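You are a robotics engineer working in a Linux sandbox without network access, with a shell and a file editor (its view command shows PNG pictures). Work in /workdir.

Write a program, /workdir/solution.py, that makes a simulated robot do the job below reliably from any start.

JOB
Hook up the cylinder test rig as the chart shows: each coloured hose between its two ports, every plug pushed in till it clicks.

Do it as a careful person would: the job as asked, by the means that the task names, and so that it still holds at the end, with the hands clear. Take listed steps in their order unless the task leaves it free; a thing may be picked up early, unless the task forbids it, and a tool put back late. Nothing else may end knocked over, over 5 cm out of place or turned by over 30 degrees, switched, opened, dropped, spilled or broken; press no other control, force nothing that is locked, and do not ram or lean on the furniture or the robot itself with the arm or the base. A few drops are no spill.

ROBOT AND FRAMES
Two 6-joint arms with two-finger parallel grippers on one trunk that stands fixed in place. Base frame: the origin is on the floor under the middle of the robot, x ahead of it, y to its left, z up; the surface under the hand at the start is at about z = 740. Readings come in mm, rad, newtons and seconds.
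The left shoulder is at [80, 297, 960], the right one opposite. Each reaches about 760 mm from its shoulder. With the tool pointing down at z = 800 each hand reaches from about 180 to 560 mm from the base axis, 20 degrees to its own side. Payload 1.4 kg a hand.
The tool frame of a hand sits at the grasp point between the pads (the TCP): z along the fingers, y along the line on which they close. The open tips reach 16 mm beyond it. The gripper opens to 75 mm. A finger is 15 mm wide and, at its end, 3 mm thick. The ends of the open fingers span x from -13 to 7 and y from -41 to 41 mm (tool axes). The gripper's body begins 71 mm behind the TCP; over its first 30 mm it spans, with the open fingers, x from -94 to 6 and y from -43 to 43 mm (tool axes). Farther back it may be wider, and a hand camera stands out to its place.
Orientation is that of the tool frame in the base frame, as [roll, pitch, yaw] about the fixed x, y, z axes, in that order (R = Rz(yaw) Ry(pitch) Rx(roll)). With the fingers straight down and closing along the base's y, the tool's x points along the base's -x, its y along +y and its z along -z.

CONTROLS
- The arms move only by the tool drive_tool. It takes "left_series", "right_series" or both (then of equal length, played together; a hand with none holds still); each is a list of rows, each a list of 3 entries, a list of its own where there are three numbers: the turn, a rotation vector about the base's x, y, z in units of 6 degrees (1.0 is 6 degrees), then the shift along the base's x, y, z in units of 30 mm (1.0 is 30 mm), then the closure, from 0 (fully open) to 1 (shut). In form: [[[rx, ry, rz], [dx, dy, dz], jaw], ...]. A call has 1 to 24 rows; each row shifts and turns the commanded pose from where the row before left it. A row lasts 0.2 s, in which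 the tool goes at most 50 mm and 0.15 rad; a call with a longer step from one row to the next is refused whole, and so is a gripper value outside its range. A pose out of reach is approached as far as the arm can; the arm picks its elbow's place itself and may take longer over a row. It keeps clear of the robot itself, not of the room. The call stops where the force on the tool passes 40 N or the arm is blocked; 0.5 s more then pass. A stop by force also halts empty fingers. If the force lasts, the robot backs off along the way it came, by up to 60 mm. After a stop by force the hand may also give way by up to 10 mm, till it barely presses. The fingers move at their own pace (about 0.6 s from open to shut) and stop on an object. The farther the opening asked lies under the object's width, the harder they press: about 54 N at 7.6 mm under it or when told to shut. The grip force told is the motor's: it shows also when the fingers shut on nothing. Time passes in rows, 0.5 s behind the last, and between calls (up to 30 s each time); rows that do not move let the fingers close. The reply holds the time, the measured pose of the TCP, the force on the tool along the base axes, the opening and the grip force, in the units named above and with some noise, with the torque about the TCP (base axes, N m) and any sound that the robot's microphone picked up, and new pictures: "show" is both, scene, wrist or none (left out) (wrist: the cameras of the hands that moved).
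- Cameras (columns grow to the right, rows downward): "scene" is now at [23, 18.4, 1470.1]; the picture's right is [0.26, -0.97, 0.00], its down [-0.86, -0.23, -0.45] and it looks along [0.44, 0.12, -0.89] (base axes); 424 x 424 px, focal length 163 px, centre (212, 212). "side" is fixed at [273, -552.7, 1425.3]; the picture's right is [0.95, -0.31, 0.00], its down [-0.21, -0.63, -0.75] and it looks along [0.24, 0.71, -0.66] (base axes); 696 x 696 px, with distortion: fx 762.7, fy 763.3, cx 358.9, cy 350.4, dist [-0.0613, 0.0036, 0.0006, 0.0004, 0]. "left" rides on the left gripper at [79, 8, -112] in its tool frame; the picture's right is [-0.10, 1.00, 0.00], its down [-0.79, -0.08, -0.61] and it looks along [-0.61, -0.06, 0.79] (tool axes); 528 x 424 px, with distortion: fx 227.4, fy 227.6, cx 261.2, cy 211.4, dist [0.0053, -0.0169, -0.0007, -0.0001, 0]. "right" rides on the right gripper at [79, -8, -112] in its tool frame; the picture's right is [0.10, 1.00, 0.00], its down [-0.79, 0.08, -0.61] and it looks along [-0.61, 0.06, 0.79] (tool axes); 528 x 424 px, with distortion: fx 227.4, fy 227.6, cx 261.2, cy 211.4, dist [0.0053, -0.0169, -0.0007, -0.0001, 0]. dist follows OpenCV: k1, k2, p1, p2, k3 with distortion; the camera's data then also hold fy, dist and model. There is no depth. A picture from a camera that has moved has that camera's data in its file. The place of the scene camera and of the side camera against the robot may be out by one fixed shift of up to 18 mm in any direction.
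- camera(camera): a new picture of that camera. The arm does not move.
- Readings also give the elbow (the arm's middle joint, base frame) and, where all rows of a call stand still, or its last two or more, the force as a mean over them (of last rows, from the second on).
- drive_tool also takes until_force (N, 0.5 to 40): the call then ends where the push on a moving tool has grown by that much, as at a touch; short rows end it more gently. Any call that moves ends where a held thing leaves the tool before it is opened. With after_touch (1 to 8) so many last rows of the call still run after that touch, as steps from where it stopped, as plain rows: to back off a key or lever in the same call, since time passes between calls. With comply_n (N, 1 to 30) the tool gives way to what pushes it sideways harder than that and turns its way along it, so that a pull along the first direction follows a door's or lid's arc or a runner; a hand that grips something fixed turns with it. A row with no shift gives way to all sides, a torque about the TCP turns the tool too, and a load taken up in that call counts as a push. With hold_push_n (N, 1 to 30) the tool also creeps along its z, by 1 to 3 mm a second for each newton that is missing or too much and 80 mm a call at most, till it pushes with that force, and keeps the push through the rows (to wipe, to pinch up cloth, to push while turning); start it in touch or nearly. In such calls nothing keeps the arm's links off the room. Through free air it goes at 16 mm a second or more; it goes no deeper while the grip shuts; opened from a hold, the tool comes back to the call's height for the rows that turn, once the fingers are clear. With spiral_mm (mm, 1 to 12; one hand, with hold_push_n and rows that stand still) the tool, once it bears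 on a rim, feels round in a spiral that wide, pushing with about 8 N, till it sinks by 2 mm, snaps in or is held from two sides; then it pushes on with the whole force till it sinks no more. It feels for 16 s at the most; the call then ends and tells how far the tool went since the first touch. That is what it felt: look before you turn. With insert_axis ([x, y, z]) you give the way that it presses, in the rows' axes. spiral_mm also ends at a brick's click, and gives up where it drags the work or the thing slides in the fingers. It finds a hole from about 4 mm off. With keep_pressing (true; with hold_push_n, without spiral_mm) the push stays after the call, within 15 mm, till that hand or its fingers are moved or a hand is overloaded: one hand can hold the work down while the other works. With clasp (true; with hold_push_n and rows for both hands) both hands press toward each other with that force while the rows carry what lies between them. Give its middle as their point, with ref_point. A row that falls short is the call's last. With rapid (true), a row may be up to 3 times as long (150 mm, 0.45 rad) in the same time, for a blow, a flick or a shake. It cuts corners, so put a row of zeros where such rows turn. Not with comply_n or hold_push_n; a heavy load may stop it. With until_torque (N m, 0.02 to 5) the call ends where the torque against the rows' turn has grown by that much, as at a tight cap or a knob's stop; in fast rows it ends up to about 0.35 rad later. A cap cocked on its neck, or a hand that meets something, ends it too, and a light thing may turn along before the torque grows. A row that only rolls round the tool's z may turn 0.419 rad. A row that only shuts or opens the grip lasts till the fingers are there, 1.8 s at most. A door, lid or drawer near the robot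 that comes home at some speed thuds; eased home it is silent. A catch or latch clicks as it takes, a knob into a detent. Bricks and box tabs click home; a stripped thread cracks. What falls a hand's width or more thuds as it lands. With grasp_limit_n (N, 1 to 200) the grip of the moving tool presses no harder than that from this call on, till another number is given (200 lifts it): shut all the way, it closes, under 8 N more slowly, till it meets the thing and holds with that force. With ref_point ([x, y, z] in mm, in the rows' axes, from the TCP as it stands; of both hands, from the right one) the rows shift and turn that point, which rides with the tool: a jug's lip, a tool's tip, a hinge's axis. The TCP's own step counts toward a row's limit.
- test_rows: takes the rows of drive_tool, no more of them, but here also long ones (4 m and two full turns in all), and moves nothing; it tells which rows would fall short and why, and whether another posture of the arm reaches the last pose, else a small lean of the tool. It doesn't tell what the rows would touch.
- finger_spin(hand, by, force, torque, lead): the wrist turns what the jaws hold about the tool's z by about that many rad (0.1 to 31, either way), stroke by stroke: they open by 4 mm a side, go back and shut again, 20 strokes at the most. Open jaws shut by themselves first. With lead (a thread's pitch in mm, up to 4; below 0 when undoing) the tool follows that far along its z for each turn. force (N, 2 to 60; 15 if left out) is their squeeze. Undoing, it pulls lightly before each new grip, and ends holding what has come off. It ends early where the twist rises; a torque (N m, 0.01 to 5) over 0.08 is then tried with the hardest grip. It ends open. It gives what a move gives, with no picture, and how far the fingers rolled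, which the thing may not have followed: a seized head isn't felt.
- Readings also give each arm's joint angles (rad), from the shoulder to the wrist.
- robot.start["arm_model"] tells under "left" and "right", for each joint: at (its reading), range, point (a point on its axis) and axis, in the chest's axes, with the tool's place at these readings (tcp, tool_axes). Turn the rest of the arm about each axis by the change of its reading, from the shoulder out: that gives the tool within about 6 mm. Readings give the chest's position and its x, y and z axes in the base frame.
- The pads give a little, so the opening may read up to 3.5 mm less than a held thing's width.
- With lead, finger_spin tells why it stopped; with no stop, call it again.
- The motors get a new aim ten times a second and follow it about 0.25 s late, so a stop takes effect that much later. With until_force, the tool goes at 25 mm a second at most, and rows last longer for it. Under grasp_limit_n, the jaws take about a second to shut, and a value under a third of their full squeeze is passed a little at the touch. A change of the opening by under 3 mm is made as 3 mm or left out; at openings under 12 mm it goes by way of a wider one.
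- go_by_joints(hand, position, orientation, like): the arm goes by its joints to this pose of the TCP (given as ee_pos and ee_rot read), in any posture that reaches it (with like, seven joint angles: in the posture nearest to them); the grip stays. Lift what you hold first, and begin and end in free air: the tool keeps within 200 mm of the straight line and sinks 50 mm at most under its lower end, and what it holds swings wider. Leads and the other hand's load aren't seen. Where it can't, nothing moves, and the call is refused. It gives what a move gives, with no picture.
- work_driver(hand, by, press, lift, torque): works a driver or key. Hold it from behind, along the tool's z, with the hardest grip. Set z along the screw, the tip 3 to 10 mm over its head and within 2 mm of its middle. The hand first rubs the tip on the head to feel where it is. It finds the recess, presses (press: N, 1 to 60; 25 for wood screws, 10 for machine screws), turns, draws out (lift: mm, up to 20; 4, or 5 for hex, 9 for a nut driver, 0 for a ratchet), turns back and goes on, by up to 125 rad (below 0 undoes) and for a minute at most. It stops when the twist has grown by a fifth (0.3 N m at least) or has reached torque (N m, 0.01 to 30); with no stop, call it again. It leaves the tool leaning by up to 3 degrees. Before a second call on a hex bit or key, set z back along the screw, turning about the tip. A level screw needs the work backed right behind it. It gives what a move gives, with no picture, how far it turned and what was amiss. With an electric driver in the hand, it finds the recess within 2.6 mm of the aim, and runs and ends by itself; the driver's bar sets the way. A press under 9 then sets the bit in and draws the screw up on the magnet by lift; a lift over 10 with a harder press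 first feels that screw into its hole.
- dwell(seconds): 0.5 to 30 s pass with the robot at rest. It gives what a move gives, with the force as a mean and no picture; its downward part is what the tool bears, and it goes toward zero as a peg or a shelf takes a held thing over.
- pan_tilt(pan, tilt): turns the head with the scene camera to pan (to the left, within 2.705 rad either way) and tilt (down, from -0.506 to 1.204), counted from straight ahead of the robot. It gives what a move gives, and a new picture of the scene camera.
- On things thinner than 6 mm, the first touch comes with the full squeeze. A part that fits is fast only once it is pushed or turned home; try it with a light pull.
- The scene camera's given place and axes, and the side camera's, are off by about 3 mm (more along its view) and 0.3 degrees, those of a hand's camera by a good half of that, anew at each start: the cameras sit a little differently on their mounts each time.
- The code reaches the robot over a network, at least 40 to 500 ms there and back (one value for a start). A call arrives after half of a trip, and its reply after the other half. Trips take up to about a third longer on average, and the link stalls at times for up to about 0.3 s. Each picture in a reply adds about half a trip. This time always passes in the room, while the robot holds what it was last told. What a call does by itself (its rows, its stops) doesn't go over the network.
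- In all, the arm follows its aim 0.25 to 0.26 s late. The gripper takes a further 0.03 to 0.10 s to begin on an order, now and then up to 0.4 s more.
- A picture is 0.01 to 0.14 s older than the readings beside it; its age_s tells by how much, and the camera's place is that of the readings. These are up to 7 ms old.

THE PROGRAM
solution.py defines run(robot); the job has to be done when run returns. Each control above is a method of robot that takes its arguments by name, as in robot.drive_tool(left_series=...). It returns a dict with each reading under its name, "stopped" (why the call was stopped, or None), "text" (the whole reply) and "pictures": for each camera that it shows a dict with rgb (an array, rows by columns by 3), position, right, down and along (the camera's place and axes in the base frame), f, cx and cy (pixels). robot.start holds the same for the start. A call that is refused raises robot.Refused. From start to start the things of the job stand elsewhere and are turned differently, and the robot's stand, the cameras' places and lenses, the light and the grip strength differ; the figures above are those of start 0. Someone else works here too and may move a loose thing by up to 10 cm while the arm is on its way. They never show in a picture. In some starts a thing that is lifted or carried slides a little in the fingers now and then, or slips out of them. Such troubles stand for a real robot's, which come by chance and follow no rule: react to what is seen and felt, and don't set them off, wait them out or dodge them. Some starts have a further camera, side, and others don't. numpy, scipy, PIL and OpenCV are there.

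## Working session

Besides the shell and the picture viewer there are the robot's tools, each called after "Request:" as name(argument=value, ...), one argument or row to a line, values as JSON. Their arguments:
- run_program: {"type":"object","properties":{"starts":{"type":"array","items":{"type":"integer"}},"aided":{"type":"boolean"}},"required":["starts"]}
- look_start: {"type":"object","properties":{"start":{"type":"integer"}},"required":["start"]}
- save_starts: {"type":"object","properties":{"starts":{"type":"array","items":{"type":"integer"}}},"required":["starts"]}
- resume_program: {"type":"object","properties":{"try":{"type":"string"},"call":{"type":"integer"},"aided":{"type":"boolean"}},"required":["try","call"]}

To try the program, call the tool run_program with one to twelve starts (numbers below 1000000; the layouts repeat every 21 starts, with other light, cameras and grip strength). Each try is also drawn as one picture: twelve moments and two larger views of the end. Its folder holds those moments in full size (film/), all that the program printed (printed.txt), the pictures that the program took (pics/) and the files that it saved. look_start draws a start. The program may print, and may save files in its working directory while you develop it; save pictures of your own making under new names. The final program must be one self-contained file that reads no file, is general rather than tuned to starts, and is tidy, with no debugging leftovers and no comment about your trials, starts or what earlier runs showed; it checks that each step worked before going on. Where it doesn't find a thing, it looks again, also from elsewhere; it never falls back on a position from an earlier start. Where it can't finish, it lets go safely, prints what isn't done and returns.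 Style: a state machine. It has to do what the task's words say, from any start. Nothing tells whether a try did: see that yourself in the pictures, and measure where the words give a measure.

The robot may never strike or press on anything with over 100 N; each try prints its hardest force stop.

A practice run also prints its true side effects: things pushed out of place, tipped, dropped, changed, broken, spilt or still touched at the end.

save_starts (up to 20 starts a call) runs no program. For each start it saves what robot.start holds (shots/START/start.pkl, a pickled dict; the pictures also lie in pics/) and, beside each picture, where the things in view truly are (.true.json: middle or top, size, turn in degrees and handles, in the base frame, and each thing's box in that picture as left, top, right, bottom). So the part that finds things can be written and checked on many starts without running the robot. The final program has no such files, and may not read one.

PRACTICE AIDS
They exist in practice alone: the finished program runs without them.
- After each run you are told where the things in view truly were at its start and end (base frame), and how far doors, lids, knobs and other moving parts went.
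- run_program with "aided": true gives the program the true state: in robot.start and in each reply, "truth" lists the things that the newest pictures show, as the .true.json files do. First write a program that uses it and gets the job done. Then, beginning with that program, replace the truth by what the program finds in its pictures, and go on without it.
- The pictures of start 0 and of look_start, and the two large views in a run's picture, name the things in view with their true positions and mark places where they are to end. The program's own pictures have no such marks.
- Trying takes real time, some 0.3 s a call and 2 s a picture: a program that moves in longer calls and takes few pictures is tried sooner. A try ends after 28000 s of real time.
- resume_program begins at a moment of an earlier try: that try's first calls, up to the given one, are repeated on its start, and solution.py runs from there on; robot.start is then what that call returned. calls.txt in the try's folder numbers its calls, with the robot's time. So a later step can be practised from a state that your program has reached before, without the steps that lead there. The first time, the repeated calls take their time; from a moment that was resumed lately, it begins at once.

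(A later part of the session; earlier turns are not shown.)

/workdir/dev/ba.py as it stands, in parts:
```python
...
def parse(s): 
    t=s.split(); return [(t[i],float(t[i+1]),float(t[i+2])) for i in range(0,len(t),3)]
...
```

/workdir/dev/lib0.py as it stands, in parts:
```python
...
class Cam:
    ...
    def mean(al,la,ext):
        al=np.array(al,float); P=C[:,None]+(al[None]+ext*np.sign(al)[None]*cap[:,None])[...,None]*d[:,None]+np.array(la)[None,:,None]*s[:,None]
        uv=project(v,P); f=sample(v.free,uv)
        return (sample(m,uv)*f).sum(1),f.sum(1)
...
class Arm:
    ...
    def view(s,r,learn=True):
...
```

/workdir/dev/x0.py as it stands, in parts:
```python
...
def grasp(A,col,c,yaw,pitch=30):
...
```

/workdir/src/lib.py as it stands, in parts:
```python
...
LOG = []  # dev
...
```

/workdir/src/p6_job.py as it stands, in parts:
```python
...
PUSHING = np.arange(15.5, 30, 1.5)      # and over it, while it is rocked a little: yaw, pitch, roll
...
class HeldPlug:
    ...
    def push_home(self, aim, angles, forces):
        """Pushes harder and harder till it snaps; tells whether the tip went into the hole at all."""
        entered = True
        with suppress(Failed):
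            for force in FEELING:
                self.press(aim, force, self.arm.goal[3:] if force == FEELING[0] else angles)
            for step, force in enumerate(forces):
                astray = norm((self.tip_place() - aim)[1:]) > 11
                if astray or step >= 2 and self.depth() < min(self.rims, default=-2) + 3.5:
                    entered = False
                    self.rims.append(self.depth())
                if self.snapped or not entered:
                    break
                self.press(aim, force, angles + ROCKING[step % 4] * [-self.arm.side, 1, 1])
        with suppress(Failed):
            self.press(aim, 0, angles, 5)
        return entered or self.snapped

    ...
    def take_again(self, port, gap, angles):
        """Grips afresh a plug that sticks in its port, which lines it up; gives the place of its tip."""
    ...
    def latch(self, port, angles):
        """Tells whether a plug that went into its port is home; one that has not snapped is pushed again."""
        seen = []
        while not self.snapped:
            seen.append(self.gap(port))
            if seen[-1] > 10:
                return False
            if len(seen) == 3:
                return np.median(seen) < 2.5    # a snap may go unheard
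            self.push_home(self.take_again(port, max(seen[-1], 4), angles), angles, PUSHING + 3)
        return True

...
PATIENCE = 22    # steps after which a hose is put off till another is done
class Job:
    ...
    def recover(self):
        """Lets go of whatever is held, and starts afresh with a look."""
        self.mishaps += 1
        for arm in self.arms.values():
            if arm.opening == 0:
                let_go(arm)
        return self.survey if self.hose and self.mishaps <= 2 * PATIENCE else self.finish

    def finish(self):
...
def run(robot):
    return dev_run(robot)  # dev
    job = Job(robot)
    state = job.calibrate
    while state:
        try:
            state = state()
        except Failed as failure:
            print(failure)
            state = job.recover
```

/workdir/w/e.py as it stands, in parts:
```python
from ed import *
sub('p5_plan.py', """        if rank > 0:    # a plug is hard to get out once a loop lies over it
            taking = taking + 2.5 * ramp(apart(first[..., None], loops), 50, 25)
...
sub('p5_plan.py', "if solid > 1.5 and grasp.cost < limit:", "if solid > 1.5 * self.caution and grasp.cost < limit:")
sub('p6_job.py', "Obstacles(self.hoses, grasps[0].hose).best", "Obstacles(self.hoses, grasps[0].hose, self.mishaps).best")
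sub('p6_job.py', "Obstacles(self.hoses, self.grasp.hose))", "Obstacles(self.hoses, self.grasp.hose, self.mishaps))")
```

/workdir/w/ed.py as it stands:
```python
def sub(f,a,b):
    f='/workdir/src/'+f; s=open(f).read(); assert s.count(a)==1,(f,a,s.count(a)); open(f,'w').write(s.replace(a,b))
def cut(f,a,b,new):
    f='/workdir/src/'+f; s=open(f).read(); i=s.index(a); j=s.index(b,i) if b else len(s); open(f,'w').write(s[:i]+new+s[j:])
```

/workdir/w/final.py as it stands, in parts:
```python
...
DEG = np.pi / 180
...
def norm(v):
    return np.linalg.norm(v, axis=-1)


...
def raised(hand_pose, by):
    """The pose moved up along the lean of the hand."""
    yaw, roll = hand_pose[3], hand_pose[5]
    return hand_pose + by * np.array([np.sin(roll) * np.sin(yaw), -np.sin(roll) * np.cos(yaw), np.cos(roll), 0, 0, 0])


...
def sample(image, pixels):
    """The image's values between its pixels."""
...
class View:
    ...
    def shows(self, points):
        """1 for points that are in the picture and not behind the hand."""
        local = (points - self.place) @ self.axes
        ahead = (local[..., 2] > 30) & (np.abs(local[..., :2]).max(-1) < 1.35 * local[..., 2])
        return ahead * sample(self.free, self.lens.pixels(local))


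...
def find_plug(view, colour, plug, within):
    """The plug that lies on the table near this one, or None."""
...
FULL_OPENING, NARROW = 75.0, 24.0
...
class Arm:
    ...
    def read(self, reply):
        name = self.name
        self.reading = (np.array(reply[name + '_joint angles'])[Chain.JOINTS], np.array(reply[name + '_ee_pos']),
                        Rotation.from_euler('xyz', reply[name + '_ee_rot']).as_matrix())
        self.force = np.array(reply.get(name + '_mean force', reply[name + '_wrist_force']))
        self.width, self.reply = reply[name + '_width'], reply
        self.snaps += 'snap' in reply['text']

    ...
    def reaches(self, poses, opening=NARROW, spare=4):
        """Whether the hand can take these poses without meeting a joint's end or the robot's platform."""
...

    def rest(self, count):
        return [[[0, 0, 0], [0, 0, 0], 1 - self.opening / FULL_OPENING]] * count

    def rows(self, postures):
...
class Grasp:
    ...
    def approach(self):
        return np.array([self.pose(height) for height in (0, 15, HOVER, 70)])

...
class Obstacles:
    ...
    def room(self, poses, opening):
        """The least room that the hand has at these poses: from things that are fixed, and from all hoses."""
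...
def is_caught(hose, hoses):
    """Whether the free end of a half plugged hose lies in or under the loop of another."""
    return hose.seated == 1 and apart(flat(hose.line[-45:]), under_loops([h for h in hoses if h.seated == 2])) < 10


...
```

```bash
cd /workdir/w; python3 - <<'E'
from ed import *
sub('p6_job.py','''            self.push_home(self.take_again(port, max(seen[-1], 4), angles), angles, PUSHING + 3)
''','''            with suppress(Failed):
                self.push_home(self.take_again(port, max(seen[-1], 4), angles), angles, PUSHING + 3)
''')
E
awk 'length>120{print FNR": "$0}' final.py; python3 - <<'E'
import ast,collections,re
s=open('/workdir/w/final.py').read(); t=ast.parse(s)
defs=set(); uses=collections.Counter()
for n in ast.walk(t):
    if isinstance(n,(ast.FunctionDef,ast.ClassDef)): defs.add(n.name)
    elif isinstance(n,ast.Name):
        (defs.add(n.id) if isinstance(n.ctx,ast.Store) else uses.update([n.id]))
    elif isinstance(n,ast.Attribute):
        (defs.add(n.attr) if isinstance(n.ctx,ast.Store) else uses.update([n.attr]))
    elif isinstance(n,(ast.Import,ast.ImportFrom)):
        for a in n.names: defs.add(a.asname or a.name)
print('unused',[d for d in defs if not uses[d]])
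for f in ast.walk(t):
    if isinstance(f,ast.FunctionDef):
        st={n.id for n in ast.walk(f) if isinstance(n,ast.Name) and isinstance(n.ctx,ast.Store)}|{a.arg for a in f.args.args}
        ld={n.id for n in ast.walk(f) if isinstance(n,ast.Name) and isinstance(n.ctx,ast.Load)}
        if st-ld-{'_','self'}: print(f.name,st-ld-{'_'})
print(re.findall(r'.*(?:say\(|LOG|pickle|dev\b|deg\(|open\().*',s))
E
```

```text
316:         profile, dark = sample(shine, middle + radii[:, None] * spokes[:, None]), sample(shine, middle + 1.5 * spokes).mean()
547:     before, at, after = (np.stack([np.interp(((np.arange(count) + 0.5) * run[-1] / count + shift) % run[-1], run, column)
561:     best, rows = (contrast * np.clip(fall, 0, 0.6) * np.exp(-0.5 * (steps / reach) ** 2)).argmax(1), np.arange(len(points))
624:             return find_plug(max(views, key=lambda v: v.shows(rough[:3]) / norm(rough[:3] - v.place)), self.colour, rough, 12)
711:     tips = [(x, side * (opening / 2 + y), depth) for side in (-1, 1) for y in (0, 3) for x, depth in ((-5, 16), (6, 13))]
849:             rows += [[list(swing / count / (6 * DEG)), list(shift / count / 30), 1 - self.opening / FULL_OPENING]] * count
1021:         if arm.reaches(np.array([at + [12, -8 * arm.side, 0, 0, 0, 0], at - [40, 0, 0, 0, 0, 0], raised(at, 60)])).all():
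1223:     if obstacles.room(grasp.approach(), grasp.opening)[0] <= 0 or not arm.reaches(grasp.approach(), grasp.opening, -2).all():
1465:             drawn = min(60 * self.dragged.count(hose), 100) * is_caught(hose, self.hoses)    # a plain swing did not free it
1504:         way = [raised(arm.goal, 3), lifted, (lifted + over) / 2 + [0, -25 * hose.side * hose.seated, 0, 0, 0, 0], over, before]
unused ['_', '__init__']
[]
```

```bash
cd /workdir/w; python3 - <<'E'
from ed import *
sub('p2_rig.py','''        profile, dark = sample(shine, middle + radii[:, None] * spokes[:, None]), sample(shine, middle + 1.5 * spokes).mean()
''','''        profile = sample(shine, middle + radii[:, None] * spokes[:, None])
        dark = sample(shine, middle + 1.5 * spokes).mean()
''')
sub('p3_hoses.py','''    before, at, after = (np.stack([np.interp(((np.arange(count) + 0.5) * run[-1] / count + shift) % run[-1], run, column)
                                   for column in ring.T], 1) for shift in (-0.5, 0, 0.5))
''','''    marks = (np.arange(count) + 0.5) * run[-1] / count
    before, at, after = (np.stack([np.interp((marks + shift) % run[-1], run, column) for column in ring.T], 1)
                         for shift in (-0.5, 0, 0.5))
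''')
sub('p3_hoses.py','''    best, rows = (contrast * np.clip(fall, 0, 0.6) * np.exp(-0.5 * (steps / reach) ** 2)).argmax(1), np.arange(len(points))
''','''    best = (contrast * np.clip(fall, 0, 0.6) * np.exp(-0.5 * (steps / reach) ** 2)).argmax(1)
    rows = np.arange(len(points))
''')
sub('p3_hoses.py','''            return find_plug(max(views, key=lambda v: v.shows(rough[:3]) / norm(rough[:3] - v.place)), self.colour, rough, 12)
''','''            nearest = max(views, key=lambda view: view.shows(rough[:3]) / norm(rough[:3] - view.place))
            return find_plug(nearest, self.colour, rough, 12)
''')
sub('p4_arm.py','''    tips = [(x, side * (opening / 2 + y), depth) for side in (-1, 1) for y in (0, 3) for x, depth in ((-5, 16), (6, 13))]
''','''    tips = [(x, side * (opening / 2 + y), depth)
            for side in (-1, 1) for y in (0, 3) for x, depth in ((-5, 16), (6, 13))]
''')
sub('p4_arm.py','''    def rest(self, count):
        return [[[0, 0, 0], [0, 0, 0], 1 - self.opening / FULL_OPENING]] * count
''','''    def row(self, swing, shift):
        return [list(swing / (6 * DEG)), list(shift / 30), 1 - self.opening / FULL_OPENING]

    def rest(self, count):
        return [self.row(np.zeros(3), np.zeros(3))] * count
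''')
sub('p4_arm.py','''[[list(swing / count / (6 * DEG)), list(shift / count / 30), 1 - self.opening / FULL_OPENING]] * count''','''[self.row(swing / count, shift / count)] * count''')
sub('p5_plan.py','''        if arm.reaches(np.array([at + [12, -8 * arm.side, 0, 0, 0, 0], at - [40, 0, 0, 0, 0, 0], raised(at, 60)])).all():
''','''        around = np.array([at + [12, -8 * arm.side, 0, 0, 0, 0], at - [40, 0, 0, 0, 0, 0], raised(at, 60)])
        if arm.reaches(around).all():
''')
sub('p6_job.py','''    if obstacles.room(grasp.approach(), grasp.opening)[0] <= 0 or not arm.reaches(grasp.approach(), grasp.opening, -2).all():
''','''    approach = grasp.approach()
    if obstacles.room(approach, grasp.opening)[0] <= 0 or not arm.reaches(approach, grasp.opening, -2).all():
''')
sub('p6_job.py','''            drawn = min(60 * self.dragged.count(hose), 100) * is_caught(hose, self.hoses)    # a plain swing did not free it
''','''            # An end that stays caught after a plain swing is drawn out of the loop first.
            drawn = min(60 * self.dragged.count(hose), 100) * is_caught(hose, self.hoses)
''')
sub('p6_job.py','''        way = [raised(arm.goal, 3), lifted, (lifted + over) / 2 + [0, -25 * hose.side * hose.seated, 0, 0, 0, 0], over, before]
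''','''        halfway = (lifted + over) / 2 + [0, -25 * hose.side * hose.seated, 0, 0, 0, 0]
        way = [raised(arm.goal, 3), lifted, halfway, over, before]
''')
sub('p6_job.py','''        return self.survey if self.hose and self.mishaps <= 2 * PATIENCE else self.finish
''','''        if self.hose is None:
            return self.calibrate if self.mishaps <= 3 else self.finish
        return self.survey if self.mishaps <= 2 * PATIENCE else self.finish
''')
sub('p6_job.py','''        except Failed as failure:
            print(failure)
''','''        except (Failed, ValueError, IndexError) as failure:    # the last two: a picture that makes no sense
            print(f'Step "{state.__name__}" failed: {failure}')
''')
E
../src/build.py final; cp ../solution.py final.py; python3 -m py_compile final.py; awk 'length>120{print FILENAME": "FNR": "length}' final.py; grep -c snap ../runs/031_start209/calls.txt; sed -n 338,342p ../runs/031_start209/calls.txt | cut -c1-220; sed -n 1,25p final.py
```

```text
0
338 685.1 s drive_tool
339 686.8 s drive_tool
340 689.0 s drive_tool
341 691.0 s drive_tool
342 692.4 s drive_tool
"""Hooks up the cylinder test rig: four hoses, eight plugs, each pushed in till it snaps.

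All planning is done in the bench frame, in mm: X points into the rig from the faces of its
blocks, Y to the left from port A, Z up from the table. A hand's pose is (x, y, z, yaw, pitch,
roll): its heading, how far the fingers point ahead, and how far it leans to its right.
"""
from contextlib import suppress
from dataclasses import dataclass
from itertools import combinations, product

import cv2
import numpy as np
from scipy.interpolate import CubicHermiteSpline
from scipy.sparse import coo_matrix
from scipy.sparse.csgraph import dijkstra
from scipy.spatial import cKDTree
from scipy.spatial.transform import Rotation

DEG = np.pi / 180
UP = np.array([0.0, 0.0, 1.0])


class Failed(Exception):
    """A step did not work out."""
```

Request:
look_start(
  start=873411,
)

```text
time_s: 0.0
left_ee_pos: [315.4, 240.4, 1005.1]
left_ee_rot: [3.138, 0.009, 3.133]
left_wrist_force: [-0.4, 0.0, -0.9]
left_ft_torque: [-0.02, -0.02, -0.01]
left_width: 74.9
left_grip_force: 0.1
left_joint angles: [0.201, 0.124, 0.0, 1.592, 1.417, 1.574, 0.192]
left_elbow: [112.0, 290.0, 1221.8]
right_ee_pos: [268.2, -49.8, 1005.8]
right_ee_rot: [3.131, -0.002, -3.131]
right_wrist_force: [-0.2, 0.8, -0.3]
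right_ft_torque: [0.0, 0.01, 0.01]
right_width: 74.9
right_grip_force: 0.1
right_joint angles: [0.778, 0.325, 0.0, 1.344, 1.466, 1.562, 0.768]
right_elbow: [134.0, -227.0, 1210.0]
chest position: [0.0, 0.1, 959.9]
chest axes: [[1.0, 0.0004, 0.0], [-0.0004, 1.0, 0.0], [0.0, 0.0, 1.0]]
head pan, tilt: [0.222, 1.094]
pictures: runs/032_start873411/pics/000_scene.png, runs/032_start873411/pics/000_right.png, runs/032_start873411/pics/000_left.png, runs/032_start873411/pics/000_side.png
```

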